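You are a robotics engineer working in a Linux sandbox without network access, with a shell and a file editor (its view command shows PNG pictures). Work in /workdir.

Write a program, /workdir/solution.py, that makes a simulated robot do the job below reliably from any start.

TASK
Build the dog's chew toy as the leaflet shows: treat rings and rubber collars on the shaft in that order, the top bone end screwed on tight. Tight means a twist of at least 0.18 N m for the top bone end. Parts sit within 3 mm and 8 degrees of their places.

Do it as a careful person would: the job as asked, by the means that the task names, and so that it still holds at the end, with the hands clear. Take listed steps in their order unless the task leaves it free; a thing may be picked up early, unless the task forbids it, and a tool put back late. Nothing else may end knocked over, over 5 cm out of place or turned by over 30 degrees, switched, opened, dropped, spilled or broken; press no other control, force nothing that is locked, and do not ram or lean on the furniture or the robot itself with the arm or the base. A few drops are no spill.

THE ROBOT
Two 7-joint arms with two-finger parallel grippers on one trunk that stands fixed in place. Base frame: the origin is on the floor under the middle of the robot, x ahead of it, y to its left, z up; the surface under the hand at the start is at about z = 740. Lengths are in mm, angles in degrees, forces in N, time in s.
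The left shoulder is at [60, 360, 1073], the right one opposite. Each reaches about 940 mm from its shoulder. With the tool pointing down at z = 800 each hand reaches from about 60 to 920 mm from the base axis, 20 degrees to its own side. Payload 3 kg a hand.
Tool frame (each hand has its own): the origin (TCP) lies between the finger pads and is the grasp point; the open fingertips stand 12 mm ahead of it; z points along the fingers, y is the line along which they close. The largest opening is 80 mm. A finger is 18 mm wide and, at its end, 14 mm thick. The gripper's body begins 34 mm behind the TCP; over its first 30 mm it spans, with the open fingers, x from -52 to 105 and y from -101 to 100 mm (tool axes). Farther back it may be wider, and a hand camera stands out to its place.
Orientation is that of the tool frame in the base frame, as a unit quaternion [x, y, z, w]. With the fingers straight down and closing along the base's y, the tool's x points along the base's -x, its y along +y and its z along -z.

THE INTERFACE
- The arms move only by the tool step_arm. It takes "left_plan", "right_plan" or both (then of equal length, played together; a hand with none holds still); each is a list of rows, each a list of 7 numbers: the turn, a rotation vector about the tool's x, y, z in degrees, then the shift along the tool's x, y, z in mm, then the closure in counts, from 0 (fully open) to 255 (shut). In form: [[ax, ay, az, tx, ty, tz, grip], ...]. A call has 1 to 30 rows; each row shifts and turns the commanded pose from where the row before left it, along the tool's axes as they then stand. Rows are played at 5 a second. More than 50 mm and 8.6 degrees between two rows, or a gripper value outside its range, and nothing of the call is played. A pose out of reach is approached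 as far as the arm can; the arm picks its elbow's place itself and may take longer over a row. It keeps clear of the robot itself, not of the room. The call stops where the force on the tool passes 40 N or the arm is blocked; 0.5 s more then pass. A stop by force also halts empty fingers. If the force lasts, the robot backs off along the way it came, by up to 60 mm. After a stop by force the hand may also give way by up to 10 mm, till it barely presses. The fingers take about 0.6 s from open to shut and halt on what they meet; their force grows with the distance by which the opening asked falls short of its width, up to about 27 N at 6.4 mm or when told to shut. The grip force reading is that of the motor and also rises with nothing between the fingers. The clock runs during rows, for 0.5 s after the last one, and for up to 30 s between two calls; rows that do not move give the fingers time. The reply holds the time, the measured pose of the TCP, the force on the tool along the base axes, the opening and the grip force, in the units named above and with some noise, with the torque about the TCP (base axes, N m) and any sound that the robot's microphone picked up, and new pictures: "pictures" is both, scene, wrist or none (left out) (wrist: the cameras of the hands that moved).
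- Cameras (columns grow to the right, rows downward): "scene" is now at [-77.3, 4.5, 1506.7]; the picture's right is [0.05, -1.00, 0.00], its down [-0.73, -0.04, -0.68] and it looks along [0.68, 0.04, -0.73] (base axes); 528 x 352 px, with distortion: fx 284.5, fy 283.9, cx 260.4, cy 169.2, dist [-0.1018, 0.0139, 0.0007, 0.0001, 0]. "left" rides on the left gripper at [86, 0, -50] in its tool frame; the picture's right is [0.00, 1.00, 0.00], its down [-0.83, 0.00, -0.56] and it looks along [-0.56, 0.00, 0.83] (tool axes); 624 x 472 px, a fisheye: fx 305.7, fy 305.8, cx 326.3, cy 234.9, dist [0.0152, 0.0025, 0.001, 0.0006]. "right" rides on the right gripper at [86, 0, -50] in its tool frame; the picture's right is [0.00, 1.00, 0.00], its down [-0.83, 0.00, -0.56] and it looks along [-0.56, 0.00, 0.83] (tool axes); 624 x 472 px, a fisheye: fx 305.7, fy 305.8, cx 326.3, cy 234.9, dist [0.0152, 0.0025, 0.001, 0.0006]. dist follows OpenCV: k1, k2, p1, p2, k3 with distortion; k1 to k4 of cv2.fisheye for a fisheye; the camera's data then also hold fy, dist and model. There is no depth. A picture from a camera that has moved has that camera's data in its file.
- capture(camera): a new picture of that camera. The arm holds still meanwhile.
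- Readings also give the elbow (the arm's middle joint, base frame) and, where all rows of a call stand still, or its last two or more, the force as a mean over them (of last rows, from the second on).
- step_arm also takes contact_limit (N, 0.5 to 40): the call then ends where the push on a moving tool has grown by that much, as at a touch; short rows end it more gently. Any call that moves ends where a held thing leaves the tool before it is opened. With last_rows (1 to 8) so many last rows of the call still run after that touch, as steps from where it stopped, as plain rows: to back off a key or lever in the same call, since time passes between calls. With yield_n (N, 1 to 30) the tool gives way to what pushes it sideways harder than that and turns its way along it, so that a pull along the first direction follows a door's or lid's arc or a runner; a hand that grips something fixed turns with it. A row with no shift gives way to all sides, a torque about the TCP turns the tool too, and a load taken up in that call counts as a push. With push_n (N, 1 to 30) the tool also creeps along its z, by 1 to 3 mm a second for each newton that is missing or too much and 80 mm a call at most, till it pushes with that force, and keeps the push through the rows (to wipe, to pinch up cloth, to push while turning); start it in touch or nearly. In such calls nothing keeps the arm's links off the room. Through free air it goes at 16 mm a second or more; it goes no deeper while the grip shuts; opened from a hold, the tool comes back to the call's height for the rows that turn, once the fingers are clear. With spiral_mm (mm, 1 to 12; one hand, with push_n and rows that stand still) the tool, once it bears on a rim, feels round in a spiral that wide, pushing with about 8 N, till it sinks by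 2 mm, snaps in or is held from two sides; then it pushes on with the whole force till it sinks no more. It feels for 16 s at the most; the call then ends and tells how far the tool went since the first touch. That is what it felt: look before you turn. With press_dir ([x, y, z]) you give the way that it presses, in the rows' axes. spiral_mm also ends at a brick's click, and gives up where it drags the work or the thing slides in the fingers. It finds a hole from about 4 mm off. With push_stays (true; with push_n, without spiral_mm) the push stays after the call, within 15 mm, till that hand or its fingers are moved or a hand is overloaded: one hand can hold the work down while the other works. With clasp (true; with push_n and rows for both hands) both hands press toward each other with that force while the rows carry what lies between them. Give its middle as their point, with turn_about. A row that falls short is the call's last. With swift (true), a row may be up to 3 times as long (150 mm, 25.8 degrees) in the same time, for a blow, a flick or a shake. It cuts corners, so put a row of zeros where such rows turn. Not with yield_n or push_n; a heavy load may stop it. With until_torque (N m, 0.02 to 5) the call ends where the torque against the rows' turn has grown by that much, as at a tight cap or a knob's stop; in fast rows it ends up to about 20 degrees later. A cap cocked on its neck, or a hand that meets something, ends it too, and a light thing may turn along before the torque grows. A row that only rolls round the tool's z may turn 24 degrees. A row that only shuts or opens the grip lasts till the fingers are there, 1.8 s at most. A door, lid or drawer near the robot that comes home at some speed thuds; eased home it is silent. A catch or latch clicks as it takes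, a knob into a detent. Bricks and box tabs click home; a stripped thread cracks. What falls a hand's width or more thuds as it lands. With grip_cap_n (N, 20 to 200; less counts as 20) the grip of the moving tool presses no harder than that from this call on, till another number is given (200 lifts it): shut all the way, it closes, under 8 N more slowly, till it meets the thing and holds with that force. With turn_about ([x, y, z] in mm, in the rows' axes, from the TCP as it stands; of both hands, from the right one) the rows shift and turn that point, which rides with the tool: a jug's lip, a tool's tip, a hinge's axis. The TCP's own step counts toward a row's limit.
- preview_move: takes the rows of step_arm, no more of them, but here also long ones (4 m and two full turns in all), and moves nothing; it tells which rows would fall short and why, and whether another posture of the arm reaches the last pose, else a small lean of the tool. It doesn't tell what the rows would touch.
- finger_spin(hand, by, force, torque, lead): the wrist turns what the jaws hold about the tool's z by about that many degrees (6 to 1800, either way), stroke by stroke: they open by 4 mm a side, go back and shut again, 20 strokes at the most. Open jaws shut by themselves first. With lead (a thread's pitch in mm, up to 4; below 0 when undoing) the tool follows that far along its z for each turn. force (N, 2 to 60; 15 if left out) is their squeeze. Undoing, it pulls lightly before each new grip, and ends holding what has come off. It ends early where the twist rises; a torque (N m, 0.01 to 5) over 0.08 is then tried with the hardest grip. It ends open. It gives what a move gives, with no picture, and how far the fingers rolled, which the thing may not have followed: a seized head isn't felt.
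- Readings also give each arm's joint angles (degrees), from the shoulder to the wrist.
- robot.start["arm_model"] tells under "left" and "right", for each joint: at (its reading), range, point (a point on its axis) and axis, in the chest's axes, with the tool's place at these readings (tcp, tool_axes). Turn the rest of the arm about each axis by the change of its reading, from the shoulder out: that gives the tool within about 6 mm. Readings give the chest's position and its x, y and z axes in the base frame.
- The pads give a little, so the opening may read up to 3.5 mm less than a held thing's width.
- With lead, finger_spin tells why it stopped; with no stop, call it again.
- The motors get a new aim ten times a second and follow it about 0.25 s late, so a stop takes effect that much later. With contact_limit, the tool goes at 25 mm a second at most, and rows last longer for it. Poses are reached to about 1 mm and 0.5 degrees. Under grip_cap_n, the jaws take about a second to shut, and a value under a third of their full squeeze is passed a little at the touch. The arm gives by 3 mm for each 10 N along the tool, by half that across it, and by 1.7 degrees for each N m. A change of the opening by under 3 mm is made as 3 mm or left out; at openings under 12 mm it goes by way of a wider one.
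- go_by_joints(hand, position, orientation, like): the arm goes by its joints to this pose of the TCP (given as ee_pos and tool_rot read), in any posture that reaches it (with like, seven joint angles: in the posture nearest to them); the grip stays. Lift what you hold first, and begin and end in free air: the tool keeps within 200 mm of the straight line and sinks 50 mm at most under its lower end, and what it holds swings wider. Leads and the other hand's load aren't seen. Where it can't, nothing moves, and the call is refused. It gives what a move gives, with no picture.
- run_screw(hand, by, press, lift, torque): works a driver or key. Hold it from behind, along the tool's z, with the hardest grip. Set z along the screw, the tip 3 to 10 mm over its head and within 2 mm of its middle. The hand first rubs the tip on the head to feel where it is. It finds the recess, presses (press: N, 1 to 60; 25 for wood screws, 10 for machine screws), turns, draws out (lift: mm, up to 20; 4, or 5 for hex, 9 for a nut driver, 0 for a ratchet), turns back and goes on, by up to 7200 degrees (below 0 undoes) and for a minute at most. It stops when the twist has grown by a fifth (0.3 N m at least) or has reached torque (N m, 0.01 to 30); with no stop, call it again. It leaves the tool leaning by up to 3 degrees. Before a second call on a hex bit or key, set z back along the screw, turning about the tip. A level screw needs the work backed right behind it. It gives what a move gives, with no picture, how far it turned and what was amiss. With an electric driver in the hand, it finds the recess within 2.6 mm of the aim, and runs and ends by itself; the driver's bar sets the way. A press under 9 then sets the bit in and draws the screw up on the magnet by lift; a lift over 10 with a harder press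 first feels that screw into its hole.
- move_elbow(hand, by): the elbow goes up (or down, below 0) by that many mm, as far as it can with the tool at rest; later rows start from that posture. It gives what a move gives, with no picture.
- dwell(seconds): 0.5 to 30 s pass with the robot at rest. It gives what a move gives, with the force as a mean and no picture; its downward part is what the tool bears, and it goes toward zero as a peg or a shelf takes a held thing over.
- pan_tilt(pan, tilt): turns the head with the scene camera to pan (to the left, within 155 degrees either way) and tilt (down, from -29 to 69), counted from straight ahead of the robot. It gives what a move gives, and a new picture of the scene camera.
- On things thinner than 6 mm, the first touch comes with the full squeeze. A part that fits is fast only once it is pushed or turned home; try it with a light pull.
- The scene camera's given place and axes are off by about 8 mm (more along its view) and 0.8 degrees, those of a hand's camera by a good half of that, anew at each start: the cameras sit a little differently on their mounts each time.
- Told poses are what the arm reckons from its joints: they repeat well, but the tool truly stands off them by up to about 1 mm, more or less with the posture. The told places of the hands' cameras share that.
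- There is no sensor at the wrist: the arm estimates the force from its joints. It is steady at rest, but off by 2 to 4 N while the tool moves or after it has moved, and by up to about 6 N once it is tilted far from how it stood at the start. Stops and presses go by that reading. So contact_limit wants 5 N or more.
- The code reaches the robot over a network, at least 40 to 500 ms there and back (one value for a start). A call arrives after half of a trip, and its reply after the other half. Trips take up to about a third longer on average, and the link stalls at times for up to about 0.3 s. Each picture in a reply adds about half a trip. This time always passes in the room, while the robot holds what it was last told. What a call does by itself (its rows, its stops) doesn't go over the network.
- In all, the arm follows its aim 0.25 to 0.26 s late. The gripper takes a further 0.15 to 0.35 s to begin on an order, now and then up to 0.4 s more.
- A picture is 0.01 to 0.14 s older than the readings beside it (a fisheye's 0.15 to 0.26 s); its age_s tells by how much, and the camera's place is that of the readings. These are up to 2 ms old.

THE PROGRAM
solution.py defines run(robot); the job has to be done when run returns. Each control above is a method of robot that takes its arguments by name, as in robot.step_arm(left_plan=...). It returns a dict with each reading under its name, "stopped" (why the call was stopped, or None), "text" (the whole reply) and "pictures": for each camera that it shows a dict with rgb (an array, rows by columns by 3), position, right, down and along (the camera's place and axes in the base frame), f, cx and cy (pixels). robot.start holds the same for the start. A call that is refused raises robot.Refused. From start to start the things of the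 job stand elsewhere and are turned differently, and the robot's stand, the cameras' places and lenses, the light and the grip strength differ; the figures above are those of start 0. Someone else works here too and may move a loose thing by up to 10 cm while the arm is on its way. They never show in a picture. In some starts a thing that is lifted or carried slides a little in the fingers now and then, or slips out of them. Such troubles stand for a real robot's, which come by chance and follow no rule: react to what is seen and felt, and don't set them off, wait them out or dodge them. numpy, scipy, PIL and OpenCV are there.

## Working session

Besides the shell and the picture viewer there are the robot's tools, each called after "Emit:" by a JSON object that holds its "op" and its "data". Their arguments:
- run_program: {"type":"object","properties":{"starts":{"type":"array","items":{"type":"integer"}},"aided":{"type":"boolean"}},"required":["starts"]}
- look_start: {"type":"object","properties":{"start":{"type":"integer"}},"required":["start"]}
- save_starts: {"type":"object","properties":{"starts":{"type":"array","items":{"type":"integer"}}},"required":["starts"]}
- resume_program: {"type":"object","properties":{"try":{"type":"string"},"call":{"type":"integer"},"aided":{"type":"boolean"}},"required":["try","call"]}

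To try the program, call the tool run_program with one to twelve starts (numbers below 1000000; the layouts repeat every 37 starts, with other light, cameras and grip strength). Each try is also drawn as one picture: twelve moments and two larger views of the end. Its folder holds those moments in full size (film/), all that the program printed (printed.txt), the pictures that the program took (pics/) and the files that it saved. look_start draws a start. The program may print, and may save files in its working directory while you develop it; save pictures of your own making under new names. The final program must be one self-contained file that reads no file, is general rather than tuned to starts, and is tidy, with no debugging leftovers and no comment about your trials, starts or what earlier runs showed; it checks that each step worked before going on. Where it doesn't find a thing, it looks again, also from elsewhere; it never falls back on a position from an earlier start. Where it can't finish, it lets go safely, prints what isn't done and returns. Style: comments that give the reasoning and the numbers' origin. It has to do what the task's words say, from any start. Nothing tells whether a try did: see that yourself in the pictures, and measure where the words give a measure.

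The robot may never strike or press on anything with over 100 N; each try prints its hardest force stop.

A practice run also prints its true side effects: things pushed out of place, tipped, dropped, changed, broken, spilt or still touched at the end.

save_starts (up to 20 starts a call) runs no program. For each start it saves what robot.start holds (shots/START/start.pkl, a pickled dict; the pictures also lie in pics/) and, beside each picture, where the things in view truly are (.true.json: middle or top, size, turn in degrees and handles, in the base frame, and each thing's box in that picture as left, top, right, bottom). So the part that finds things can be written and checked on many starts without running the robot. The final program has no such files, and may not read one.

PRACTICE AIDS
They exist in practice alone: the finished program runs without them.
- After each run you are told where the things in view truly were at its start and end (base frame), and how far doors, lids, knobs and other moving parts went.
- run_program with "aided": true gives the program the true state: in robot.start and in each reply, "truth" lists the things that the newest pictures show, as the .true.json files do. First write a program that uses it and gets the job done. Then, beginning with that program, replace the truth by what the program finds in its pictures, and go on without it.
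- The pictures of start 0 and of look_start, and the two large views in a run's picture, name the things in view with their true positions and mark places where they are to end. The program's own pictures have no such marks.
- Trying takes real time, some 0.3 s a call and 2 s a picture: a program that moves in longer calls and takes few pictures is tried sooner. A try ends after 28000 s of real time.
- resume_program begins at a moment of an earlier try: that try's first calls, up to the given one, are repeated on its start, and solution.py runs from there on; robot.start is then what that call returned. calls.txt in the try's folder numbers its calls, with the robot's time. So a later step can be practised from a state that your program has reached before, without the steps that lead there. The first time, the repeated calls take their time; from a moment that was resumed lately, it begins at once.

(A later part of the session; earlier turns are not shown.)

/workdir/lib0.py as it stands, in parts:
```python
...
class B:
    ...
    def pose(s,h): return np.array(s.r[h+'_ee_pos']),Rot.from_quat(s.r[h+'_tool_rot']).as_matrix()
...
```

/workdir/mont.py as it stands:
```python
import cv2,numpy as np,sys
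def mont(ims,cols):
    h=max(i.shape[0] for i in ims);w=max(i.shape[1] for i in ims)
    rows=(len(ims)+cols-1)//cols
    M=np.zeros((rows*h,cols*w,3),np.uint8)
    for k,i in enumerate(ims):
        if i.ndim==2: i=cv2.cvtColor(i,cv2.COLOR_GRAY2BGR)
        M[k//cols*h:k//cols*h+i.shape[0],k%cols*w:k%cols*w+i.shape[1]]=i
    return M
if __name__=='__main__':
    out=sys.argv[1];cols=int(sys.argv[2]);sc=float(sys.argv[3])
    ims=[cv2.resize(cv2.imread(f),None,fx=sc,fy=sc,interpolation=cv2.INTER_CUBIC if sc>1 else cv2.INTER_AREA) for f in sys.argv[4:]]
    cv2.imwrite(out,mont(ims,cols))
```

View /workdir/v/a.png

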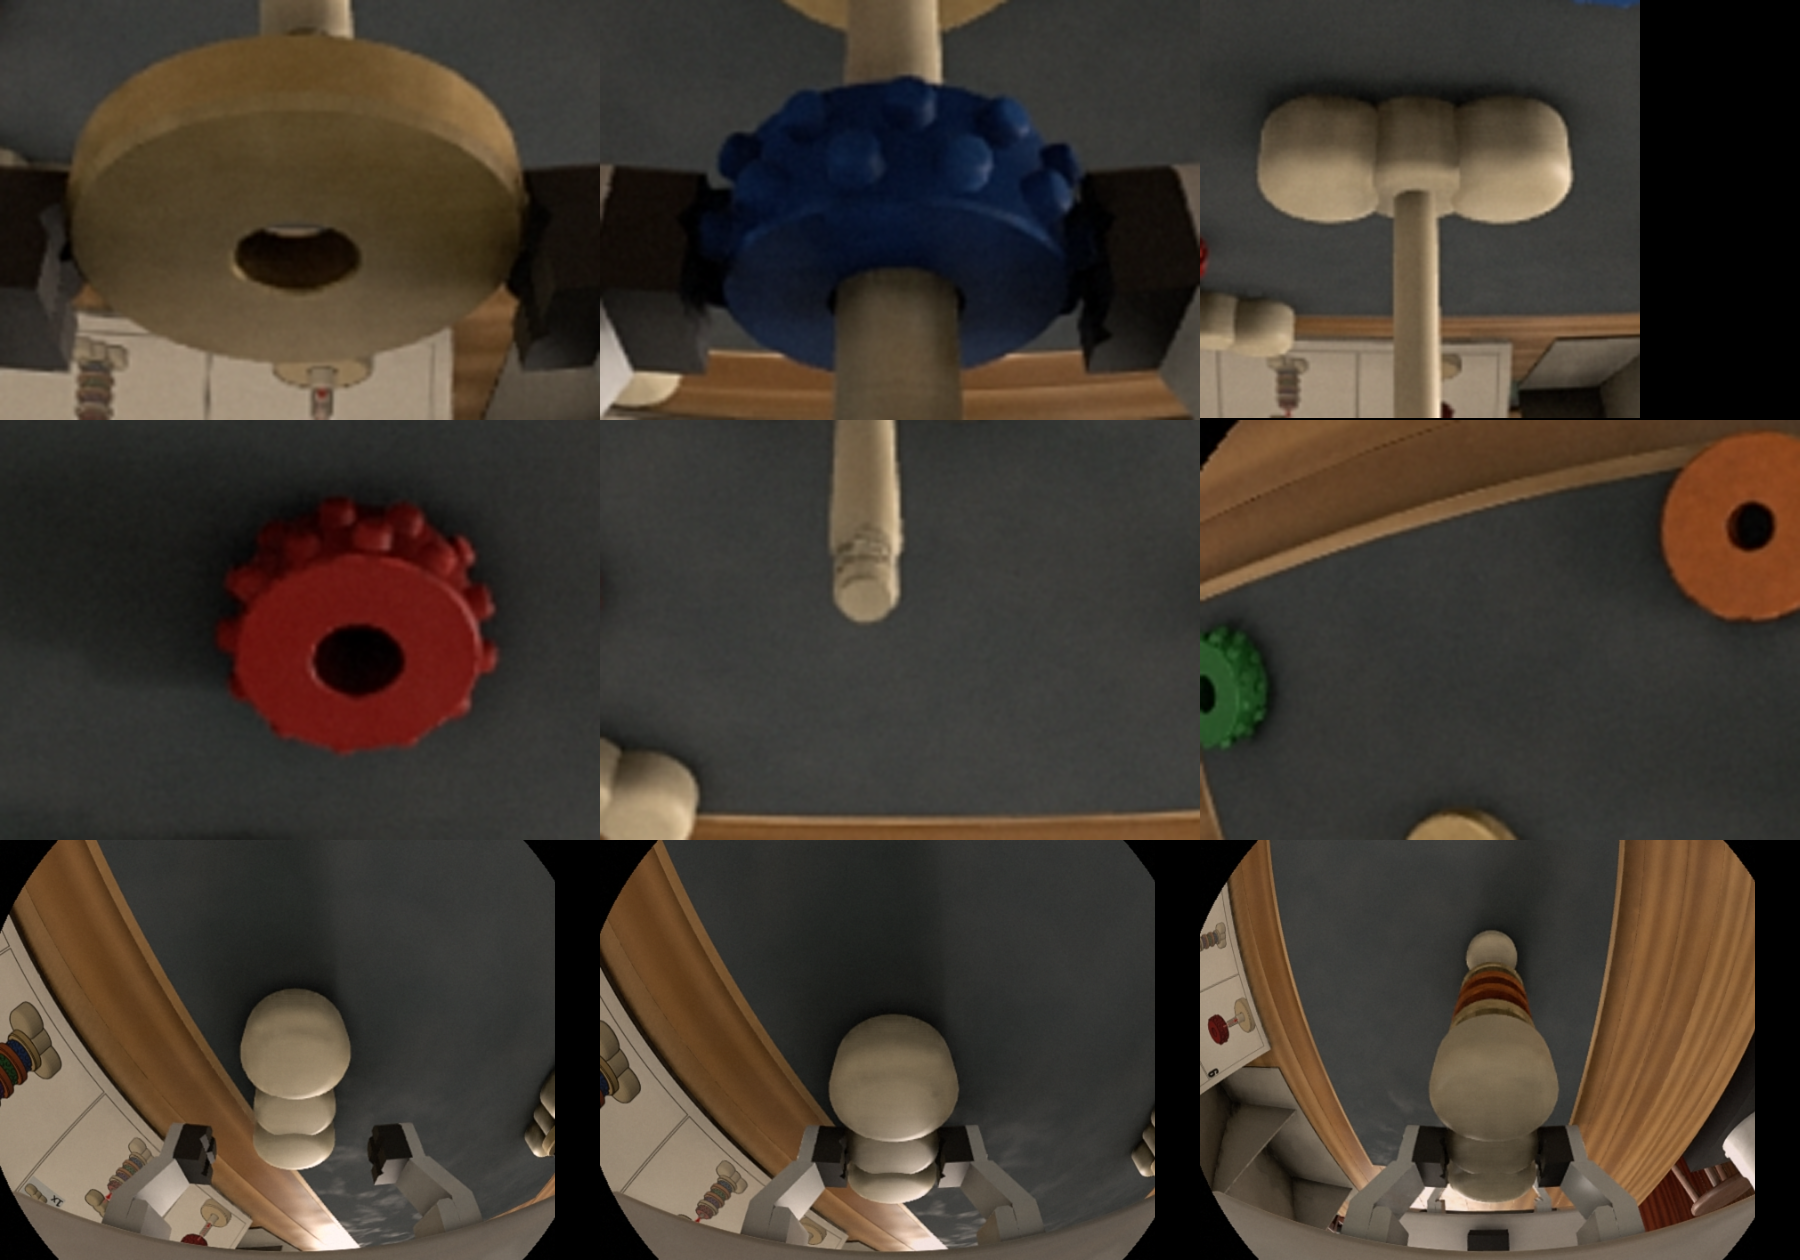

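```bash
mkdir -p /workdir/src && cd /workdir/src && cat > a_head.py <<'E'
"""Builds the dog's chew toy.

Lengths are in mm and angles in degrees, in the robot's base frame unless a name says otherwise.
"""
from dataclasses import dataclass, replace

import cv2
import numpy as np
from scipy.optimize import linear_sum_assignment
from scipy.spatial.transform import Rotation, Slerp

# ---------------------------------------------------------------- the kit

TABLE = 740.0                       # given with the robot
BOARD = TABLE + 12.0                # top of the parts board
BOARD_SIZE = np.array([320.0, 640.0])
ORDER = ("rawhide", "blue", "potato", "green", "potato", "purple", "rawhide", "red")

# Shapes, measured in close-ups. Each is a union of upright cylinders with rounded edges:
# (x of the axis, radius, bottom, top, rounding), with the origin in the middle of the underside.
RING = ((0, 25.0, 0, 9, 0.8),)
COLLAR = ((0, 19.0, 0, 15, 0.8),)
BONE = ((-26, 20.0, 0, 26, 8.0), (26, 20.0, 0, 26, 8.0), (0, 17.0, 0, 26, 4.0))
SHAFT = BONE + ((0, 6.0, 20, 122, 0.3), (0, 5.3, 118, 134, 1.0))
TIP = 134.0                         # height of the shaft's threaded tip
PITCH = 2.5                         # of that thread


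@dataclass(frozen=True)
class Kind:
    name: str
    solids: tuple
    hole: float                     # radius of the hole seen from above, 0 for none
    width: float                    # between the fingers
    squeeze: float                  # opening asked for when holding it
    colour: tuple                   # log(R/G), log(G/B), log(brightness), less the board's


KINDS = {
    "rawhide": Kind("rawhide ring", RING, 6.8, 50, 0, (0.21, 0.37, 0.84)),
    "potato": Kind("sweet potato ring", RING, 6.8, 50, 0, (0.61, 0.57, 0.74)),
    "blue": Kind("blue collar", COLLAR, 6.8, 42, 39, (-0.32, -0.45, 0.47)),
    "green": Kind("green collar", COLLAR, 6.8, 42, 39, (-0.49, 0.51, 0.27)),
    "purple": Kind("purple collar", COLLAR, 6.8, 42, 39, (0.39, -0.56, 0.39)),
    "red": Kind("red collar", COLLAR, 6.8, 42, 39, (1.01, 0.10, 0.54)),
    "top": Kind("top bone end", BONE, 0, 34, 0, (0.13, 0.19, 0.93)),
    "shaft": Kind("bone shaft", SHAFT, 0, 40, 0, (0.13, 0.19, 0.93)),
}

# ---------------------------------------------------------------- geometry

UP = np.array([0.0, 0.0, 1.0])


def turn(degrees):
    """Rotation matrix of a rotation vector."""
    return Rotation.from_rotvec(degrees, degrees=True).as_matrix()


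def wrap(angle, period=360.0):
    return (angle + period / 2) % period - period / 2


def unit(v):
    return v / np.linalg.norm(v, axis=-1, keepdims=True)


def circle(count):
    a = np.linspace(0, 2 * np.pi, count, endpoint=False)
    return np.stack([np.cos(a), np.sin(a), 0 * a], axis=1)


@dataclass(frozen=True, eq=False)
class Pose:
    pos: np.ndarray
    rot: np.ndarray

    def __matmul__(self, other):
        return Pose(self.out(other.pos), self.rot @ other.rot)

    def inverse(self):
        return Pose(-self.pos @ self.rot, self.rot.T)

    def out(self, points):
        """From this frame into its parent."""
        return np.asarray(points) @ self.rot.T + self.pos

    def into(self, points):
        return (np.asarray(points) - self.pos) @ self.rot

    def shifted(self, by):
        return Pose(self.pos + by, self.rot)

    def at_height(self, z):
        return self.shifted((z - self.pos[2]) * UP)

    @property
    def yaw(self):
        """Taken from the y axis, which stays level when a tool leans."""
        return np.degrees(np.arctan2(-self.rot[0, 1], self.rot[1, 1]))

    @property
    def tilt(self):
        return np.degrees(np.arccos(min(1.0, abs(self.rot[2, 2]))))


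def upright(pos, yaw=0.0):
    return Pose(np.array(pos, float), turn(yaw * UP))


def tool_pose(pos, yaw, lean=0.0):
    """Fingers down, the camera looking along yaw; a lean swings the fingertips that way."""
    return Pose(np.array(pos, float), turn(yaw * UP) @ turn([0, 180 - lean, 0]))


def distance_to(solids, points):
    """Signed distance of points from a shape, both in the shape's frame."""
    x, radius, low, high, rounding = np.array(solids, float).T
    p = points[..., None, :]
    side = np.hypot(p[..., 0] - x, p[..., 1]) - radius + rounding
    end = abs(p[..., 2] - (low + high) / 2) - (high - low) / 2 + rounding
    outside = np.hypot(np.maximum(side, 0), np.maximum(end, 0))
    return (outside + np.minimum(np.maximum(side, end), 0) - rounding).min(axis=-1)


@dataclass(eq=False)
class Thing:
    key: str
    pose: Pose

    @property
    def kind(self):
        return KINDS[self.key]

    @property
    def height(self):
        return self.kind.solids[-1][3]


def hand_boxes(gap):
    """The hand as boxes (low corner, high corner) in the tool frame, measured in pictures."""
    boxes = [((-18, -101, -45), (18, 101, -34)),        # palm
             ((-26, -101, -95), (26, 101, -45)),
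             ((-52, -17, -80), (-26, 17, -45)),         # plug
             ((26, -8, -105), (80, 8, -66)),            # the camera's stalk
             ((74, -14, -82), (108, 14, -48))]          # camera
    for side in (1, -1):
        for inner, outer, back, front in ((0, 14, -10, 12), (6, 26, -34, -10)):   # fingertip, knuckle
            y = sorted(side * (gap / 2 + d) for d in (inner, outer))
            boxes.append(((-9, y[0], back), (9, y[1], front)))
    return np.array(boxes, float)
E
cat > b_vision.py <<'E'


# ---------------------------------------------------------------- pictures

class Mount:
    """Where a wrist camera sits: told place in the tool frame, and the error found in it."""

    def __init__(self, place):
        self.place = place
        self.shift = np.zeros(3)    # mm, tool frame
        self.twist = np.zeros(3)    # degrees, tool frame


class View:
    """A wrist camera's picture."""

    def __init__(self, picture, tool, gap, mount):
        self.rgb = cv2.GaussianBlur(np.asarray(picture["rgb"], np.float32), (0, 0), 0.7)
        self.axes = np.array([picture["right"], picture["down"], picture["along"]]).T
        self.focal = np.array([picture["f"], picture["fy"]])
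        self.centre = np.array([picture["cx"], picture["cy"]])
        self.dist = picture["dist"]
        self.tool, self.gap, self.mount = tool, gap, mount

    @property
    def eye(self):
        return Pose(self.tool.out(self.mount.place + self.mount.shift),
                    turn(self.tool.rot @ self.mount.twist) @ self.axes)

    def pixels(self, points):
        q = self.eye.into(points)
        off = np.hypot(q[..., 0], q[..., 1]) + 1e-9
        angle = np.arctan2(off, q[..., 2])
        angle = angle * np.polyval([*self.dist[::-1], 1], angle ** 2)
        return self.centre + self.focal * q[..., :2] * (angle / off)[..., None]

    def colours(self, points):
        px = self.pixels(points).astype(np.float32)
        rows = px.reshape(len(px), -1, 2)
        return cv2.remap(self.rgb, rows, None, cv2.INTER_LINEAR).reshape(*px.shape[:-1], 3)

    def shows(self, points):
        """Which points lie within the picture's bright circle and are not behind the hand."""
        px = self.pixels(points)
        size = np.array(self.rgb.shape[1::-1])
        seen = ((px > 3) & (px < size - 4)).all(-1) & (np.linalg.norm(px - self.centre, axis=-1) < 305)
        eye = self.mount.place + self.mount.shift
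        ray = self.tool.into(points) - eye
        boxes = hand_boxes(self.gap)
        for low, high in (boxes[0], *boxes[5:]):
            a, b = (low - 2 - eye) / ray, (high + 2 - eye) / ray
            enters, leaves = np.minimum(a, b).max(-1), np.maximum(a, b).min(-1)
            seen &= (enters > leaves) | (enters > 1) | (leaves < 0)
        return seen


# ---------------------------------------------------------------- fitting shapes to edges

def outline(kind, eye):
    """Points of a shape that show as edges from this eye, and the direction across each edge."""
    points, normals = [], []
    rims = [(solid, end) for solid in kind.solids for end in (1, -1)]
    if kind.hole:
        rims.append(((0, kind.hole, 0, kind.solids[0][3], 0), 0))
    for (x, radius, low, high, rounding), end in rims:
        out = circle(int(24 + 1.6 * radius))
        core = (radius - rounding) * out + [x, 0, low + rounding if end < 0 else high - rounding]
        sideways, upward = ((eye - core) * out).sum(1), (eye - core)[:, 2]
        for way in (1, -1):
            # The rounding is grazed by the line of sight where its normal has this elevation.
            rise = np.arctan2(upward, sideways) + way * np.arccos(rounding / np.hypot(sideways, upward))
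            normal = np.cos(rise)[:, None] * out + np.sin(rise)[:, None] * UP
            keep = (np.cos(rise) > 0) & (end * np.sin(rise) >= 0)
            points.append((core + rounding * normal)[keep])
            normals.append((normal if end else -normal)[keep])
    for x, radius, low, high, rounding in kind.solids:
        heights = np.arange(low + rounding + 1, high - rounding, 2.5)[:, None]
        span = np.hypot(eye[0] - x, eye[1])
        for way in (1, -1) if span > radius else ():
            a = np.arctan2(eye[1], eye[0] - x) + way * np.arccos(radius / span)
            normal = np.array([np.cos(a), np.sin(a), 0])
            points.append(radius * normal + [x, 0, 0] + heights * UP)
            normals.append(normal + 0 * heights)
    return np.concatenate(points), np.concatenate(normals)


def visible_outline(thing, view, others=()):
    """The outline in the base frame, without what is hidden or lies on the thing's own colour."""
    eye = view.eye.pos
    points, normals = outline(thing.kind, thing.pose.into(eye))
    points, normals = thing.pose.out(points), normals @ thing.pose.rot.T
    keep = view.shows(points)
    points, normals = points[keep], normals[keep]
    steps = np.geomspace(1.5, 220, 26)[:, None]
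    towards = unit(eye - points)[:, None] * steps
    keep = np.ones(len(points), bool)
    if not thing.kind.hole:
        line = (points + 0.8 * normals)[:, None] + np.concatenate([towards, -towards], axis=1)
        keep &= distance_to(thing.kind.solids, thing.pose.into(line)).min(axis=1) > 0
    for other in others:
        if other is not thing and np.linalg.norm(other.pose.pos - thing.pose.pos) < 250:
            line = other.pose.into(points[:, None] + towards)
            keep &= distance_to(other.kind.solids, line).min(axis=1) > -0.2
    return points[keep], normals[keep]


class Edges:
    """The picture's contrast along short lines across a thing's outline."""
    STEP = 0.5      # px

    def __init__(self, thing, view, reach, others=()):
        self.points, self.normals = visible_outline(thing, view, others)
        self.scale = view.focal[0] / np.linalg.norm(self.points - view.eye.pos, axis=1)   # px per mm
        count = int(reach / self.STEP)
        self.offsets = np.arange(-count, count + 1) * self.STEP
        self.contrast = np.zeros((len(self.points), len(self.offsets)))
        if len(self.points):
            along = np.arange(-count - 1, count + 2)[:, None] * self.STEP
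            line = self.points[:, None] + along * (self.normals / self.scale[:, None])[:, None]
            tangent = unit(np.cross(self.normals, self.points - view.eye.pos)) / self.scale[:, None]
            rgb = sum(view.colours(line + k * tangent[:, None]) for k in (-1, 0, 1)) / 3
            self.contrast = np.linalg.norm(rgb[:, 2:] - rgb[:, :-2], axis=-1)

    def strongest(self):
        """Offset in px of the best edge on each line, near ones preferred, and a weight for it."""
        c = self.contrast
        peaks = (c[:, 1:-1] >= c[:, :-2]) & (c[:, 1:-1] >= c[:, 2:])
        near = np.exp(-0.5 * (self.offsets[1:-1] / (0.6 * self.offsets[-1])) ** 2)
        k = np.argmax(peaks * c[:, 1:-1] * near, axis=1) + 1
        rows = np.arange(len(c))
        before, peak, after = c[rows, k - 1], c[rows, k], c[rows, k + 1]
        fine = 0.5 * (after - before) / np.maximum(2 * peak - before - after, 1e-3)
        weight = peaks[rows, k - 1] * peak ** 2 / (peak ** 2 + 8 ** 2)    # grain is about 3 levels
        return self.offsets[k] + np.clip(fine, -0.5, 0.5) * self.STEP, weight
E
cat > ../dev.py <<'E'
import glob,json,cv2,numpy as np,sys
def src(): return ''.join(open(f).read() for f in sorted(glob.glob('/workdir/src/[a-y]_*.py')))
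exec(compile(src(),'src','exec'),globals())
from mont import mont
np.set_printoptions(precision=2,suppress=True,linewidth=200)
NAMES={'bone shaft':'shaft','top bone end':'top','rawhide ring':'rawhide','sweet potato ring':'potato',**{c+' rubber collar':c for c in('blue','green','purple','red')}}
a_=np.radians(34.2); MA=np.array([[0,1,0],[-np.cos(a_),0,-np.sin(a_)],[-np.sin(a_),0,np.cos(a_)]]).T
def oldview(f,mount,gap=80):
    d=json.load(open(f[:-4]+'.json')); d['rgb']=cv2.imread(f)[...,::-1].copy()
    R=np.array([d['right'],d['down'],d['along']]).T@MA.T
    v=View(d,Pose(np.array(d['position'])-R@mount.place,R),gap,mount); v.file=f; return v
def truth(T):
    out=[]
    for t in T:
        if t['name'] in NAMES:
            c=np.array(t['centre'],float); h=t['size'][2]
            R=turn([0,-t['tilt'],0])@turn([0,0,t['yaw']])
            p=c-R[:,2]*h/2
            if not t['tilt'] and abs(p[2]-752)<1.1: p[2]=752
            out.append(Thing(NAMES[t['name']],Pose(p,R)))
    return out
def draw(v,things,others=(),s=3,crop=None,size=None):
    im=cv2.resize(np.clip(v.rgb[...,::-1]*1.2,0,255).astype(np.uint8),None,fx=s,fy=s,interpolation=cv2.INTER_CUBIC); A=[]
    for t in things:
        P,N=visible_outline(t,v,others or things)
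        px=(v.pixels(P)+.5)*s-.5; A.append(px)
        for p in px: cv2.circle(im,(int(p[0]*16),int(p[1]*16)),14,(255,255,0),-1,cv2.LINE_AA,4)
    if crop:
        A=np.concatenate(A)
        if not len(A): return np.zeros((size,size,3),np.uint8)
        c=(A.min(0)+A.max(0))/2; r=np.ptp(A,axis=0).max()/2+crop*s
        im=cv2.getRectSubPix(im,(int(2*r),int(2*r)),tuple(c))
        if size: im=cv2.resize(im,(size,size),interpolation=cv2.INTER_AREA)
    return im
E
cat >> b_vision.py <<'E'


def fit(things, views, slack, others=(), reaches=(6, 4, 3, 2.5, 2.5), mounts=()):
    """Moves the things, and the mounts that are listed, till the outlines lie on the edges.

    slack is how far each thing may be off: mm along and degrees about the base axes, as standard
    deviations. Returns for each thing the share of its outline that lies on an edge.
    """
    sigma = np.concatenate([np.broadcast_to(slack, (len(things), 6)).ravel(),
                            np.tile([6, 6, 6, 0.6, 0.6, 0.6], len(mounts))])
    moved = np.zeros(len(sigma))
    for reach in reaches:
        normal, right = np.diag(sigma ** -2.0), -moved / sigma ** 2
        hits = np.zeros((len(things), 2))
        for i, thing in enumerate(things):
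            for view in views:
                edges = Edges(thing, view, reach, [*things, *others])
                if len(edges.points) < 8:
                    continue
                offset, weight = edges.strongest()
                hits[i] += (weight * (abs(offset) < 1.2)).sum(), len(weight)
                n = edges.normals * edges.scale[:, None]
                slope = np.zeros((len(n), len(sigma)))
                slope[:, 6 * i:6 * i + 6] = np.c_[n, np.radians(np.cross(edges.points - thing.pose.pos, n))]
                if view.mount in mounts:
                    k = 6 * (len(things) + mounts.index(view.mount))
                    swing = np.radians(np.cross(edges.points - view.eye.pos, n))
                    slope[:, k:k + 6] = -np.c_[n @ view.tool.rot, swing @ view.tool.rot]
                weight = weight / (1 + (offset / (0.3 * reach)) ** 2)      # stray edges count little
                normal += slope.T @ (weight[:, None] * slope)
                right += slope.T @ (weight * offset)
        step = np.linalg.solve(normal, right)
        moved += step
        step = step.reshape(-1, 6)
        for thing, d in zip(things, step):
            thing.pose = Pose(thing.pose.pos + d[:3], turn(d[3:]) @ thing.pose.rot)
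        for mount, d in zip(mounts, step[len(things):]):
            mount.shift, mount.twist = mount.shift + d[:3], mount.twist + d[3:]
    return hits[:, 0] / np.maximum(hits[:, 1], 1)
E
cd .. && cat > t1.py <<'E'
from dev import *
import time
def load(run,start,pat,gap=80):
    M={h:Mount(np.array([86,0,-50.8])) for h in('left','right')}
    V=[oldview(f,M['left' if 'left' in f else 'right'],gap) for f in sorted(glob.glob(f'runs/{run}/pics/*.png')) if 'scene' not in f]
    T=truth(json.load(open(f'shots/{start}/pics/000_scene.true.json'))['things'])
    return M,V,T
if __name__=='__main__':
  for run,st in(('015_start6',6),('004_start0',0)):
    M,V,T=load(run,st,''); T0=[t.pose.pos.copy() for t in T]
    t0=time.time()
    q=fit(T,V,[5,5,.05,.01,.01,5],reaches=(12,10,8,6,4,3,3,2.5,2.5,2.5),mounts=list(M.values()))
    print(time.time()-t0,q)
    for h,m in M.items(): print(h,m.shift,m.twist)
    for t,p in zip(T,T0): print(t.key,t.pose.pos-p,round(t.pose.yaw,1))
  cv2.imwrite('v/a.png',mont([draw(V[i],[T[k]],T,s=5,crop=8,size=380) for i,k in[(7,9),(7,7),(7,8),(8,8),(8,7),(8,1),(8,9),(9,0),(10,0),(11,0),(12,0),(10,2),(10,3),(11,5),(11,6)]],5))
E
python3 t1.py
```

```text
4.574162483215332 [0.83 0.79 0.74 0.86 0.72 0.84 0.72 0.8  0.82 0.93]
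left [ 0.31 -0.28  8.15] [-0.12  0.02  0.48]
right [-1.3   3.25 -4.86] [0.09 0.01 0.17]
shaft [-0.01  1.98  0.03] 97.5
rawhide [ 0.28  2.15 -0.03] -93.0
blue [0.7  1.37 0.01] -90.0
potato [0.08 2.04 0.03] -91.0
green [ 0.5   2.15 -0.03] -103.0
potato [ 0.12  1.96 -0.02] -117.0
purple [0.1  1.56 0.02] 177.0
rawhide [-0.16  2.14  0.03] -94.0
red [ 0.5   1.23 -0.01] 176.0
top [0.49 1.89 0.01] 71.5
3.4588396549224854 [0.89 0.92 0.68 0.87 0.76 0.88 0.75 0.91 0.71 0.83]
left [ 3.32 -0.27 -4.46] [-0.04  0.18 -0.04]
right [-1.89 -1.22 -0.45] [-0.34 -0.51 -0.02]
shaft [-1.8   0.58 -0.01] -90.9
rawhide [-0.82  0.19  0.  ] -116.0
blue [-1.21 -0.   -0.  ] -93.0
potato [-0.58  0.81 -0.  ] 5.0
green [-1.28  0.06 -0.  ] -133.0
potato [-0.77  0.13 -0.02] 124.0
purple [-1.26  0.77 -0.02] 94.0
rawhide [-0.73  0.92  0.  ] 96.0
red [-1.21  0.74  0.  ] 99.0
top [-1.5   1.18  0.05] -112.6
```

View /workdir/v/a.png

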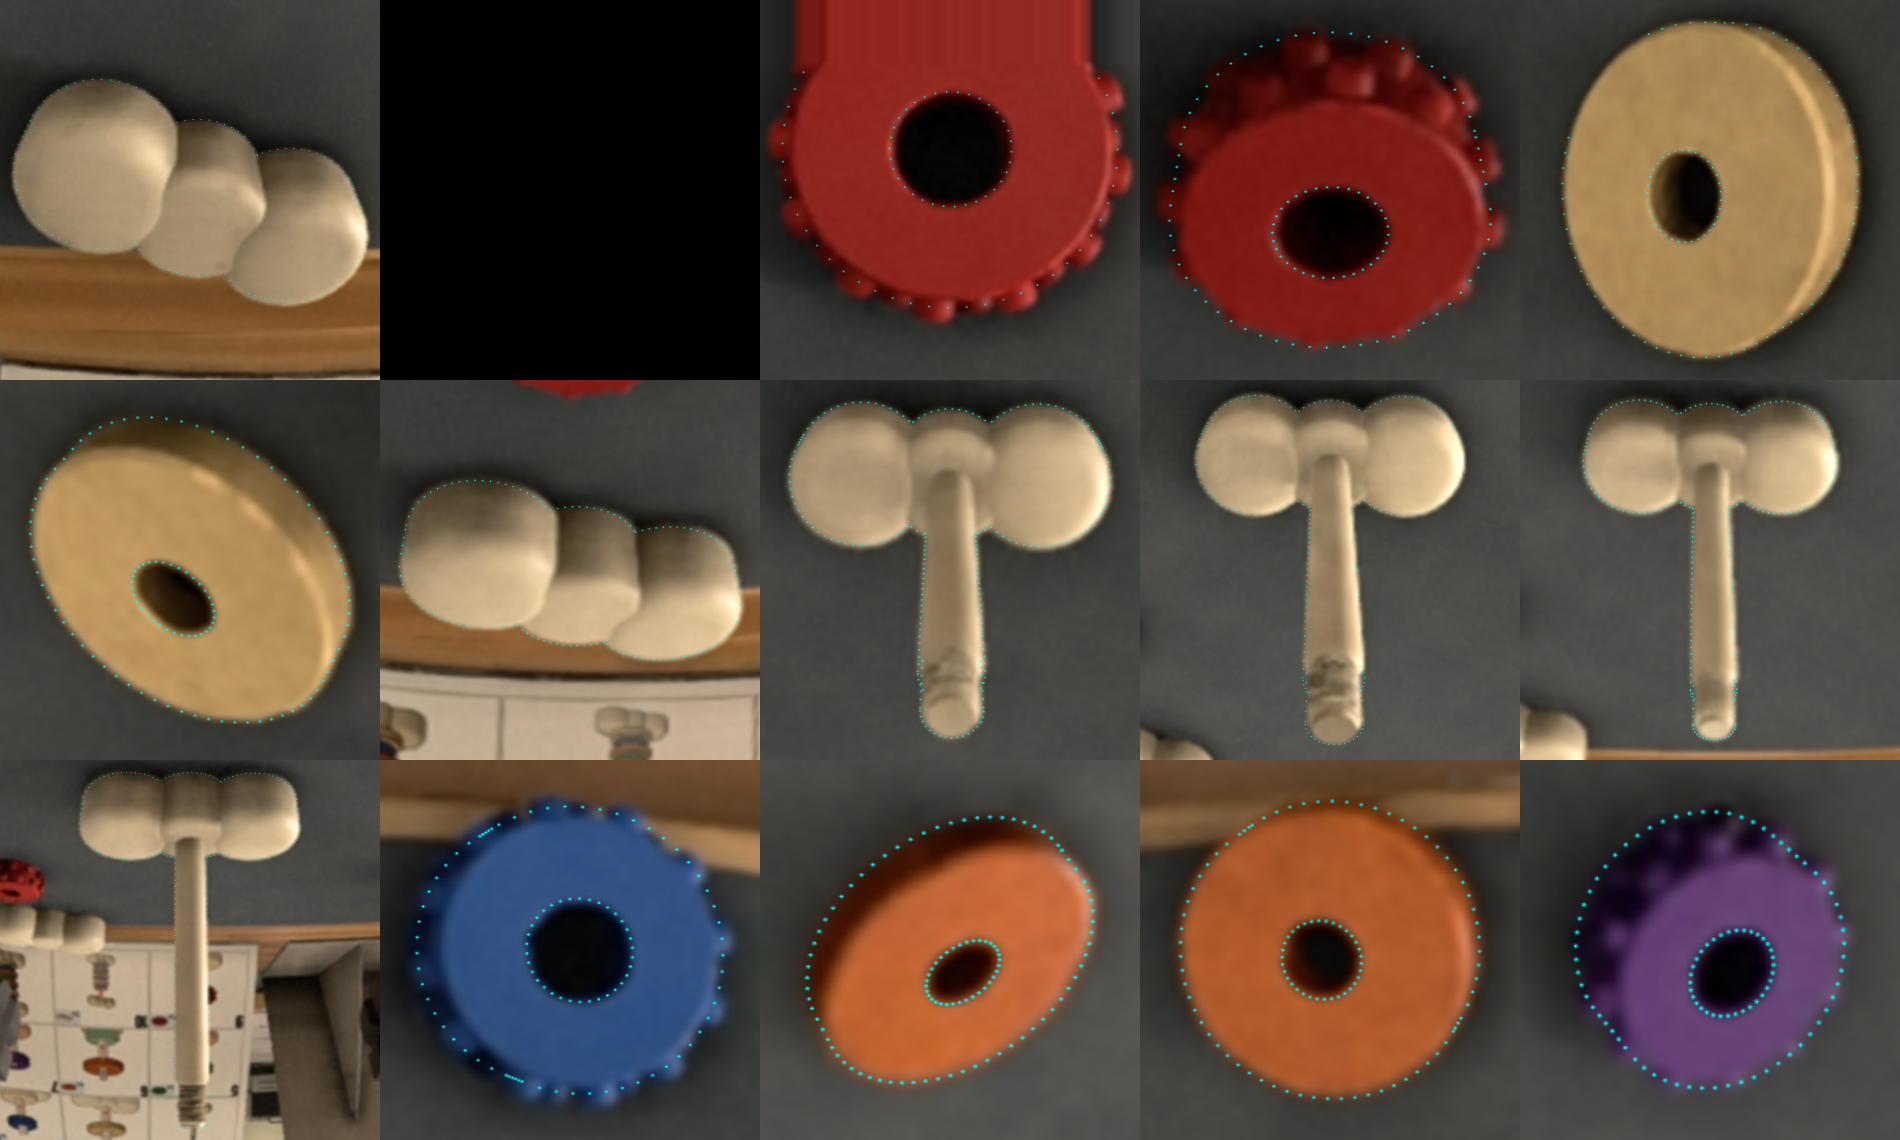

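```bash
cd /workdir && python3 - <<'E'
import re
s=open('src/a_head.py').read()
s=s.replace("COLLAR = ((0, 19.0, 0, 15, 0.8),)","COLLAR = ((0, 18.0, 0, 15, 0.8),)").replace("RING, 6.8","RING, 6.6").replace("COLLAR, 6.8","COLLAR, 6.6")
open('src/a_head.py','w').write(s)
s=open('src/b_vision.py').read()
s=s.replace("""            keep = (np.cos(rise) > 0) & (end * np.sin(rise) >= 0)
""","""            keep = (np.cos(rise) > 0) & (end * np.sin(rise) >= 0)
""")
s=s.replace("""        rims.append(((0, kind.hole, 0, kind.solids[0][3], 0), 0))
""","""        _, radius, _, high, rounding = kind.solids[0]
        rims.append(((0, kind.hole, 0, high, 0), 0))
        rims.append(((0, radius - rounding, 0, high, 0), 0))
""").replace("normals.append((normal if end else -normal)[keep])","normals.append(normal[keep])")
open('src/b_vision.py','w').write(s)
E
cat > t2.py <<'E'
from t1 import *
R={}
for run,st in(('015_start6',6),('004_start0',0)):
    M,V,T=load(run,st,'')
    q=fit(T,V,[5,5,.05,.01,.01,5],reaches=(12,10,8,6,4,3,3,2.5,2.5,2.5),mounts=list(M.values()))
    print([ (m.shift,m.twist) for m in M.values()])
    for v in V:
        for t in T:
            if np.linalg.norm(t.pose.pos-v.eye.pos)>280: continue
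            u=Thing(t.key,t.pose); fit([u],[v],[1,1,.05,.01,.01,.5],[x for x in T if x is not t],reaches=(3,2.5))
            e=Edges(u,v,3,[x for x in T if x is not t])
            if len(e.points)<30: continue
            o,w=e.strongest(); L=u.pose.into(e.points); eye=u.pose.into(v.eye.pos); r=np.hypot(L[:,0],L[:,1]); near=(L[:,:2]@eye[:2]-r*r)>0
            for i in range(len(o)):
                if t.kind.hole: lab=('ring' if t.height<10 else 'collar',round(r[i]*2)/2,'top' if L[i,2]>t.height-1.5 else 'bot' if L[i,2]<1.5 else 'side',bool(near[i]))
                else:
                    part='shaft' if L[i,2]>27 and L[i,2]<120 else 'tip' if L[i,2]>=120 else 'hub' if r[i]<17.1 and abs(L[i,0])<10 else 'lobe'
                    lab=(part,int(round(np.degrees(np.arcsin(e.normals[i,2]))/20)*20))
                R.setdefault(lab,[]).append((o[i]/e.scale[i],w[i],o[i]))
for k in sorted(R,key=str):
    a=np.array(R[k]); g=a[a[:,1]>.5]
    if len(g)>20: print(k,len(a),'w %.2f'%a[:,1].mean(),'mm',np.percentile(g[:,0],[25,50,75]),'px',np.median(g[:,2]).round(2))
E
python3 t2.py
```

```text
[(array([ 0.47, -0.21,  8.29]), array([-0.1 , -0.  ,  0.51])), (array([-1.26,  3.11, -4.47]), array([ 0.06, -0.01,  0.16]))]
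[(array([ 3.01, -0.36, -3.06]), array([ 0.08,  0.14, -0.03])), (array([-2.03, -1.6 , -0.22]), array([-0.34, -0.53, -0.03]))]
('collar', 17.0, 'top', False) 280 w 0.79 mm [0.3  0.53 0.8 ] px 0.93
('collar', 17.0, 'top', True) 163 w 0.88 mm [0.3  0.44 0.67] px 0.69
('collar', 17.5, 'top', False) 26 w 0.81 mm [-0.02  0.16  0.22] px 0.22
('collar', 18.0, 'bot', True) 153 w 0.62 mm [-0.97 -0.18  0.79] px -0.28
('collar', 18.0, 'side', False) 37 w 0.70 mm [-0.83 -0.34  0.21] px -0.42
('collar', 18.0, 'side', True) 43 w 0.74 mm [-0.73 -0.41 -0.06] px -0.59
('collar', 18.0, 'top', False) 260 w 0.83 mm [-0.12  0.1   0.39] px 0.17
('collar', 6.5, 'top', False) 181 w 0.96 mm [-0.27 -0.15 -0.05] px -0.24
('collar', 6.5, 'top', True) 125 w 0.97 mm [-0.18 -0.08  0.01] px -0.11
('hub', -20) 48 w 0.92 mm [-0.03  0.04  0.13] px 0.05
('hub', 0) 22 w 0.93 mm [-0.06 -0.01  0.03] px -0.02
('hub', 20) 29 w 0.98 mm [-0.13 -0.05  0.05] px -0.07
('hub', 40) 21 w 0.94 mm [-0.03  0.25  0.34] px 0.45
('lobe', -20) 159 w 0.93 mm [0.12 0.26 0.36] px 0.37
('lobe', -40) 59 w 0.86 mm [0.25 0.47 0.67] px 0.76
('lobe', -60) 33 w 0.66 mm [-0.06  0.17  0.35] px 0.28
('lobe', 0) 173 w 0.97 mm [-0.11 -0.03  0.05] px -0.04
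('lobe', 20) 177 w 0.97 mm [0.19 0.34 0.44] px 0.46
('lobe', 40) 100 w 0.96 mm [0.21 0.61 0.92] px 0.91
('lobe', 60) 84 w 0.98 mm [0.29 0.39 0.47] px 0.56
('ring', 24.0, 'top', False) 347 w 0.96 mm [0.04 0.21 0.43] px 0.29
('ring', 24.0, 'top', True) 263 w 0.90 mm [-0.38  0.96  1.18] px 1.33
('ring', 24.5, 'top', False) 41 w 0.96 mm [-0.21 -0.17 -0.1 ] px -0.27
('ring', 25.0, 'bot', True) 269 w 0.91 mm [-0.32 -0.09  0.02] px -0.14
('ring', 25.0, 'side', False) 33 w 0.95 mm [-0.07 -0.01  0.11] px -0.02
('ring', 25.0, 'side', True) 29 w 0.95 mm [-0.21 -0.03  0.  ] px -0.06
('ring', 25.0, 'top', False) 315 w 0.96 mm [-0.32 -0.21 -0.06] px -0.27
('ring', 6.5, 'top', False) 177 w 0.98 mm [-0.28 -0.22 -0.14] px -0.32
('ring', 6.5, 'top', True) 163 w 0.98 mm [-0.28 -0.18 -0.08] px -0.26
('shaft', 0) 240 w 0.88 mm [-0.01  0.07  0.13] px 0.13
('tip', 0) 62 w 0.83 mm [-0.64 -0.35 -0.19] px -0.83src:224: RuntimeWarning: invalid value encountered in arccos
```

```bash
cd /workdir && python3 - <<'E'
s=open('src/a_head.py').read()
a=s.index("RING = "); b=s.index("# ---------------------------------------------------------------- geometry")
s=s[:a]+'''RING = ((0, 25.0, 0, 9, 1.2),)
COLLAR = ((0, 21.0, 0, 15, 4.0),)   # round its nubs
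BONE = ((-26, 20.0, 0, 26, 6.8), (26, 20.0, 0, 26, 6.8), (0, 17.0, 0, 26, 4.0))
SHAFT = BONE + ((0, 6.0, 20, 122, 0.3), (0, 5.0, 118, 134, 0.8))
TIP = 134.0                         # height of the shaft's threaded tip
PITCH = 2.5                         # of that thread


@dataclass(frozen=True)
class Kind:
    name: str
    colour: tuple                   # log(R/G), log(G/B), log(brightness), less the board's
    solids: tuple
    circles: tuple                  # radii of the sharp edges on its upper face
    width: float                    # between the fingers
    squeeze: float = 0.0            # opening asked for to hold it


def ring(name, colour):
    return Kind(name, colour, RING, (6.35,), 50.0)


def collar(name, colour):
    # A full squeeze turns the rubber's hole into an oval that binds on the shaft.
    return Kind(name, colour, COLLAR, (6.4, 17.7), 42.0, 39.0)


CREAM = (0.13, 0.19, 0.93)
KINDS = {
    "rawhide": ring("rawhide ring", (0.21, 0.37, 0.84)),
    "potato": ring("sweet potato ring", (0.61, 0.57, 0.74)),
    "blue": collar("blue collar", (-0.32, -0.45, 0.47)),
    "green": collar("green collar", (-0.49, 0.51, 0.27)),
    "purple": collar("purple collar", (0.39, -0.56, 0.39)),
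    "red": collar("red collar", (1.01, 0.10, 0.54)),
    "top": Kind("top bone end", CREAM, BONE, (), 34.0),
    "shaft": Kind("bone shaft", CREAM, SHAFT, (), 40.0),
}

'''+s[b:]
open('src/a_head.py','w').write(s)
s=open('src/b_vision.py').read()
a=s.index("def outline("); b=s.index("def visible_outline")
s=s[:a]+'''def outline(kind, eye):
    """Points of a shape that show as edges from this eye, and the direction across each edge."""
    points, normals = [], []

    def add_rim(x, radius, z, rounding, end):
        out = circle(int(24 + 1.6 * radius))
        core = (radius - rounding) * out + [x, 0, z - end * rounding]
        sideways, upward = ((eye - core) * out).sum(1), (eye - core)[:, 2]
        graze = np.arccos(np.minimum(rounding / np.hypot(sideways, upward), 1))
        for way in (1, -1):
            # The line of sight grazes the rounding where its normal has this elevation.
            rise = np.arctan2(upward, sideways) + way * graze
            normal = np.cos(rise)[:, None] * out + np.sin(rise)[:, None] * UP
            keep = (np.cos(rise) > 0) & (end * np.sin(rise) >= 0)
            points.append((core + rounding * normal)[keep])
            normals.append(normal[keep])

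    for radius in kind.circles:
        add_rim(0, radius, kind.solids[0][3], 0, 0)
    for x, radius, low, high, rounding in kind.solids if kind.solids is not COLLAR else ():
        add_rim(x, radius, high, rounding, 1)
        add_rim(x, radius, low, rounding, -1)
        heights = np.arange(low + rounding + 1, high - rounding, 2.5)[:, None]
        span = np.hypot(eye[0] - x, eye[1])
        for way in (1, -1) if span > radius else ():
            a = np.arctan2(eye[1], eye[0] - x) + way * np.arccos(radius / span)
            normal = np.array([np.cos(a), np.sin(a), 0])
            points.append(radius * normal + [x, 0, 0] + heights * UP)
            normals.append(normal + 0 * heights)
    return np.concatenate(points), np.concatenate(normals)


'''+s[b:]
s=s.replace("if not thing.kind.hole:","if not thing.kind.circles:")
open('src/b_vision.py','w').write(s)
E
cat > src/c_find.py <<'E'


# ---------------------------------------------------------------- finding things

CELL = 2.0      # mm per pixel of the plan views below, which span all that the arms reach
PLAN = np.stack(np.meshgrid(np.arange(300, 1000, CELL), np.arange(-640, 640, CELL), [0.0],
                            indexing="ij"), axis=-1)[:, :, 0]


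def tones(rgb):
    """Colour as log(R/G), log(G/B) and log(brightness): light and colour cast only shift these."""
    log = np.log(np.asarray(rgb) + 10.0)
    return np.stack([log[..., 0] - log[..., 1], log[..., 1] - log[..., 2], log.max(-1)], axis=-1)


def likeness(tone, colour):
    """0 to 1. Strong colours vary more with shade and gloss than pale ones."""
    spread = 0.06 + 0.17 * np.hypot(*colour[:2])
    return np.exp(-0.5 * (((tone - colour) / [spread, spread, 0.35]) ** 2).sum(-1))


def plan_view(view, z):
    """The picture's tones laid onto the level plane at z, and where the picture shows it."""
    points = PLAN + z * UP
    return tones(view.colours(points)).astype(np.float32), view.shows(points)


def find_board(views):
    """The slate is the one large grey area on the wooden table. Its tone is the cameras' white."""
    votes = np.zeros(PLAN.shape[:2])
    samples = {view.mount: [] for view in views}
    for view in views:
        tone, seen = plan_view(view, BOARD)
        grey = seen & (abs(tone[..., 0] + 0.04) < 0.13) & (abs(tone[..., 1]) < 0.17) & (tone[..., 2] < 4.9)
        votes += 2.0 * grey - seen
        samples[view.mount].append((tone, grey))
    mask = cv2.morphologyEx((votes > 0).astype(np.uint8), cv2.MORPH_OPEN, np.ones((9, 9)))
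    count, labels, stats, _ = cv2.connectedComponentsWithStats(mask)
    if count < 2:
        return None
    mask = labels == 1 + np.argmax(stats[1:, cv2.CC_STAT_AREA])
    middle, size, angle = cv2.minAreaRect(PLAN[mask][:, :2].astype(np.float32))
    if abs(np.sort(size) - BOARD_SIZE).max() > 45:
        return None
    for mount, seen in samples.items():
        mount.white = np.median(np.concatenate([tone[grey & mask] for tone, grey in seen]), axis=0)
    return upright([*middle, BOARD], wrap(angle, 90))


def margin_on(board, points):
    """How far points lie inside the board's rim."""
    return (BOARD_SIZE / 2 - abs(board.into(points)[..., :2])).min(-1)


def stencils(kind):
    """Filters that answer 1 on the kind's plan shape in its own colour and 0 on an even area."""
    span = np.arange(-64, 65, CELL)
    grid = np.stack(np.meshgrid(span, span, [13.0], indexing="ij"), axis=-1)[:, :, 0]
    if kind.circles:
        r = np.hypot(grid[..., 0], grid[..., 1])
        face, hole = (r > 8) & (r < kind.width / 2 - 4), r < 4.5
        around = (r > kind.width / 2 + 3) & (r < kind.width / 2 + 9)
        return {0: face / face.sum() - 0.4 * hole / hole.sum() - 0.6 * around / around.sum()}
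    result = {}
    for yaw in range(0, 180, 10):
        d = distance_to(BONE, upright([0, 0, 0], yaw).into(grid))
        face, around = d < -3, (d > 7) & (d < 17)
        result[yaw] = face / face.sum() - around / around.sum()
    return result


def candidates(key, plans, allowed):
    """Likely places (x, y, yaw) of a kind, best first, from plan views made at its height."""
    kind = KINDS[key]
    filters = stencils(kind)
    total, count = np.zeros((len(filters), *allowed.shape), np.float32), 0.5
    for tone, seen in plans:
        like = (likeness(tone, kind.colour) * seen).astype(np.float32)
        clear = cv2.erode(seen.astype(np.uint8), np.ones((13, 13)))
        count = count + clear
        for layer, stencil in zip(total, filters.values()):
            # The views may disagree by a few mm, so each lends its best answer nearby.
            answer = np.maximum(cv2.filter2D(like, -1, stencil.astype(np.float32)), 0)
            layer += clear * (answer + cv2.dilate(answer, np.ones((5, 5)))) / 2
    score = total.max(axis=0) / count * allowed
    found = []
    while score.max() > 0.07 and len(found) < 5:
        i, j = np.unravel_index(score.argmax(), score.shape)
        found.append((*PLAN[i, j, :2], list(filters)[total[:, i, j].argmax()], score[i, j]))
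        score[np.linalg.norm(PLAN - PLAN[i, j], axis=-1) < (30 if kind.circles else 45)] = 0
    return found
E
cat > t3.py <<'E'
from t1 import *
for st in list(range(37))+['015']:
    if st=='015': M,V,T=load('015_start6',6,''); V=V[2:]; B=None
    else:
        M={h:Mount(np.array([86,0,-50.8])) for h in('left','right')}
        V=[oldview(f'shots/{st}/pics/000_{h}.png',M[h]) for h in M]
        J=json.load(open(f'shots/{st}/pics/000_scene.true.json'))['things']; T=truth(J); B=[t for t in J if 'board' in t['name']]
    t0=time.time(); b=find_board(V)
    if b is None: print(st,'no board'); continue
    plans=[(t-v.mount.white,s) for v in V for t,s in [plan_view(v,764)]]
    allowed=b.into(PLAN)[...,0]<190
    out=''
    for key in list(KINDS)[:-1]:
        C=candidates(key,plans,allowed); TT=[t for t in T if t.key==key or key=='top' and t.key=='shaft']
        out+=' '+key[:3]+':'+','.join(('%d'%(c[3]*100))+('' if min(np.hypot(*(t.pose.pos[:2]-c[:2])) for t in TT)<14 else '!') for c in C[:len(TT)+1])
    print(st,B and (b.pos[:2]-B[0]['centre'][:2]).round(),B and round(b.yaw-B[0]['yaw']-90),out,'%.1f'%(time.time()-t0))
E
python3 t3.py
```

```text
0 [-11.   2.] 0  raw:49,47,16! pot:42,38,10! blu:43 gre:63 pur:40,9! red:52,7! top:64,60,33! 1.6
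1 [-5. -2.] 0  raw:50,49,13! pot:42,34,9! blu:57 gre:47 pur:40!,14! red:41 top:63,60,34! 1.5
2 [-5. -2.] 0  raw:66,44,14! pot:56,26,10! blu:49 gre:47 pur:54,7! red:50,7! top:63,63,36! 1.5
3 [ 2. -3.] 0  raw:71,49,14! pot:59,58,11! blu:35,7! gre:35,12! pur:52,7! red:50 top:59,59,32! 1.5
4 [-7.  0.] 0  raw:70,67,13! pot:70,62,12! blu:59,8! gre:65,8! pur:48 red:67,8! top:66,61,26! 1.5
5 [-2. -5.] 0  raw:40!,40!,30! pot:40,33!,30! blu:38,31! gre:41,32! pur:41,8! red:37!,33 top:48!,38,38! 1.6
6 [-0. -3.] -1  raw:50,37,27! pot:54,38,12! blu:48 gre:42,17! pur:62,7! red:37,16! top:63,57,27! 1.5
7 [-7. -2.] 0  raw:61,49,15! pot:43,23,11! blu:51,7! gre:49,9! pur:32 red:36,9! top:63,51,27! 1.4
8 no board
9 [-3. -5.] -1  raw:61,54,13! pot:46,23,10! blu:28 gre:43 pur:30 red:36 top:65,59,34! 1.4
10 [ 3. 12.] 0  raw:44,43!,39 pot:42!,34,30 blu:24!,8 gre:53 pur:53,20! red:33,10! top:62,41!,29! 1.4
11 [2. 3.] -1  raw:76,69,13! pot:73,57,14! blu:49 gre:38,7! pur:53,8! red:64,8! top:65,64,29! 1.4
12 [-4. -3.] 0  raw:73,72,13! pot:76,69,13! blu:49 gre:64 pur:63,7! red:61,8! top:68,62,30! 1.4
13 [] []  raw:74,60,15! pot:55,51,11! blu:53,7! gre:38,9! pur:54 red:39,7! top:67!,50!,28! 1.4
14 no board
15 [2. 4.] -1  raw:63,54,15! pot:60,55,12! blu:62,7! gre:63,7! pur:56 red:46 top:64,62,32! 1.2
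16 [-0. -3.] 1  raw:69,61,15! pot:65,56,12! blu:68 gre:72,8! pur:52 red:68,7! top:71,63,30! 1.1
17 [-11.  -1.] 0  raw:67,59,14! pot:66,51,12! blu:56,7! gre:59,7! pur:64 red:59,7! top:66,66,33! 1.2
18 [-5. 11.] 0  raw:38!,35!,34! pot:40,37,35! blu:27,9! gre:46 pur:33,8! red:32,8! top:73,65,31! 1.4
19 [-2. -6.] 0  raw:52,38,14! pot:52,48,12! blu:62,8! gre:56,10! pur:66 red:57,7! top:72,67,32! 1.5
20 [-13.   1.] 0  raw:57,38!,37! pot:33,26!,24! blu:54,8! gre:51 pur:38 red:35,7! top:63,63!,35! 1.5
21 [4. 4.] 0  raw:72,60,13! pot:58,49,15! blu:39 gre:58,10! pur:65 red:48,10! top:64,62,31! 1.5
22 [-5. -6.] 1  raw:65,61,19! pot:30,21,14! blu:47,7! gre:43 pur:43 red:52,7! top:59,49,30! 1.5
23 [ 3. -4.] 0  raw:62,60,14! pot:61,58,12! blu:65 gre:68 pur:71,7! red:66 top:68,60!,39! 1.5
24 [-5.  9.] -1  raw:45,44,13! pot:32,21,7! blu:35,7! gre:55,8! pur:54,7! red:41 top:66,65,31! 1.5
25 [-1. -1.] 0  raw:61,52,17! pot:60,52,12! blu:34 gre:48,9! pur:57,7! red:36 top:61,55,29! 1.5
26 [-8. -5.] 0  raw:68,57,13! pot:60,60,11! blu:62,8! gre:51 pur:65,7! red:66 top:72,62,34! 1.6
27 [-3. -2.] 0  raw:63,51,17! pot:65,57,12! blu:28 gre:50,7! pur:41 red:50,7! top:61,60,26! 1.5
28 [-1. -1.] 1  raw:62,56,16! pot:62,62,12! blu:65 gre:58,7! pur:72,7! red:57 top:72,66,32! 1.5
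29 [-10.   0.] 0  raw:39,35!,29! pot:58,39,11! blu:62,7! gre:43 pur:42,9! red:45,8! top:71,67,35! 1.6
30 [-2.  5.] 1  raw:69,61,14! pot:55,33,12! blu:49,8! gre:60,10! pur:61,7! red:57,7! top:63,62,29! 1.6
31 [-1.  3.] 0  raw:68,60,13! pot:61,39,11! blu:47 gre:57,8! pur:58 red:48 top:66,56,29! 1.4
32 [1. 5.] 0  raw:61,48,17! pot:48,40,9! blu:30,7! gre:24,7! pur:28,10! red:62,8! top:67,57,29! 1.5
33 no board
34 [ 0. -2.] 0  raw:72,62,13! pot:67,61,13! blu:43 gre:41,10! pur:61,8! red:43 top:62,59,31! 1.6
35 [-1.  1.] 0  raw:52,49,16! pot:65,43,11! blu:64 gre:67,7! pur:62,7! red:63 top:74,64,31! 1.5
36 [-6. -6.] 0  raw:66,58,16! pot:52,42,11! blu:29 gre:35,8! pur:22 red:45,10! top:63,58,31! 1.5
015 None None  raw:60,48,21! pot:71,45,12! blu:55,7! gre:65,9! pur:70,8! red:45,19! top:74,65,33! 9.9
```

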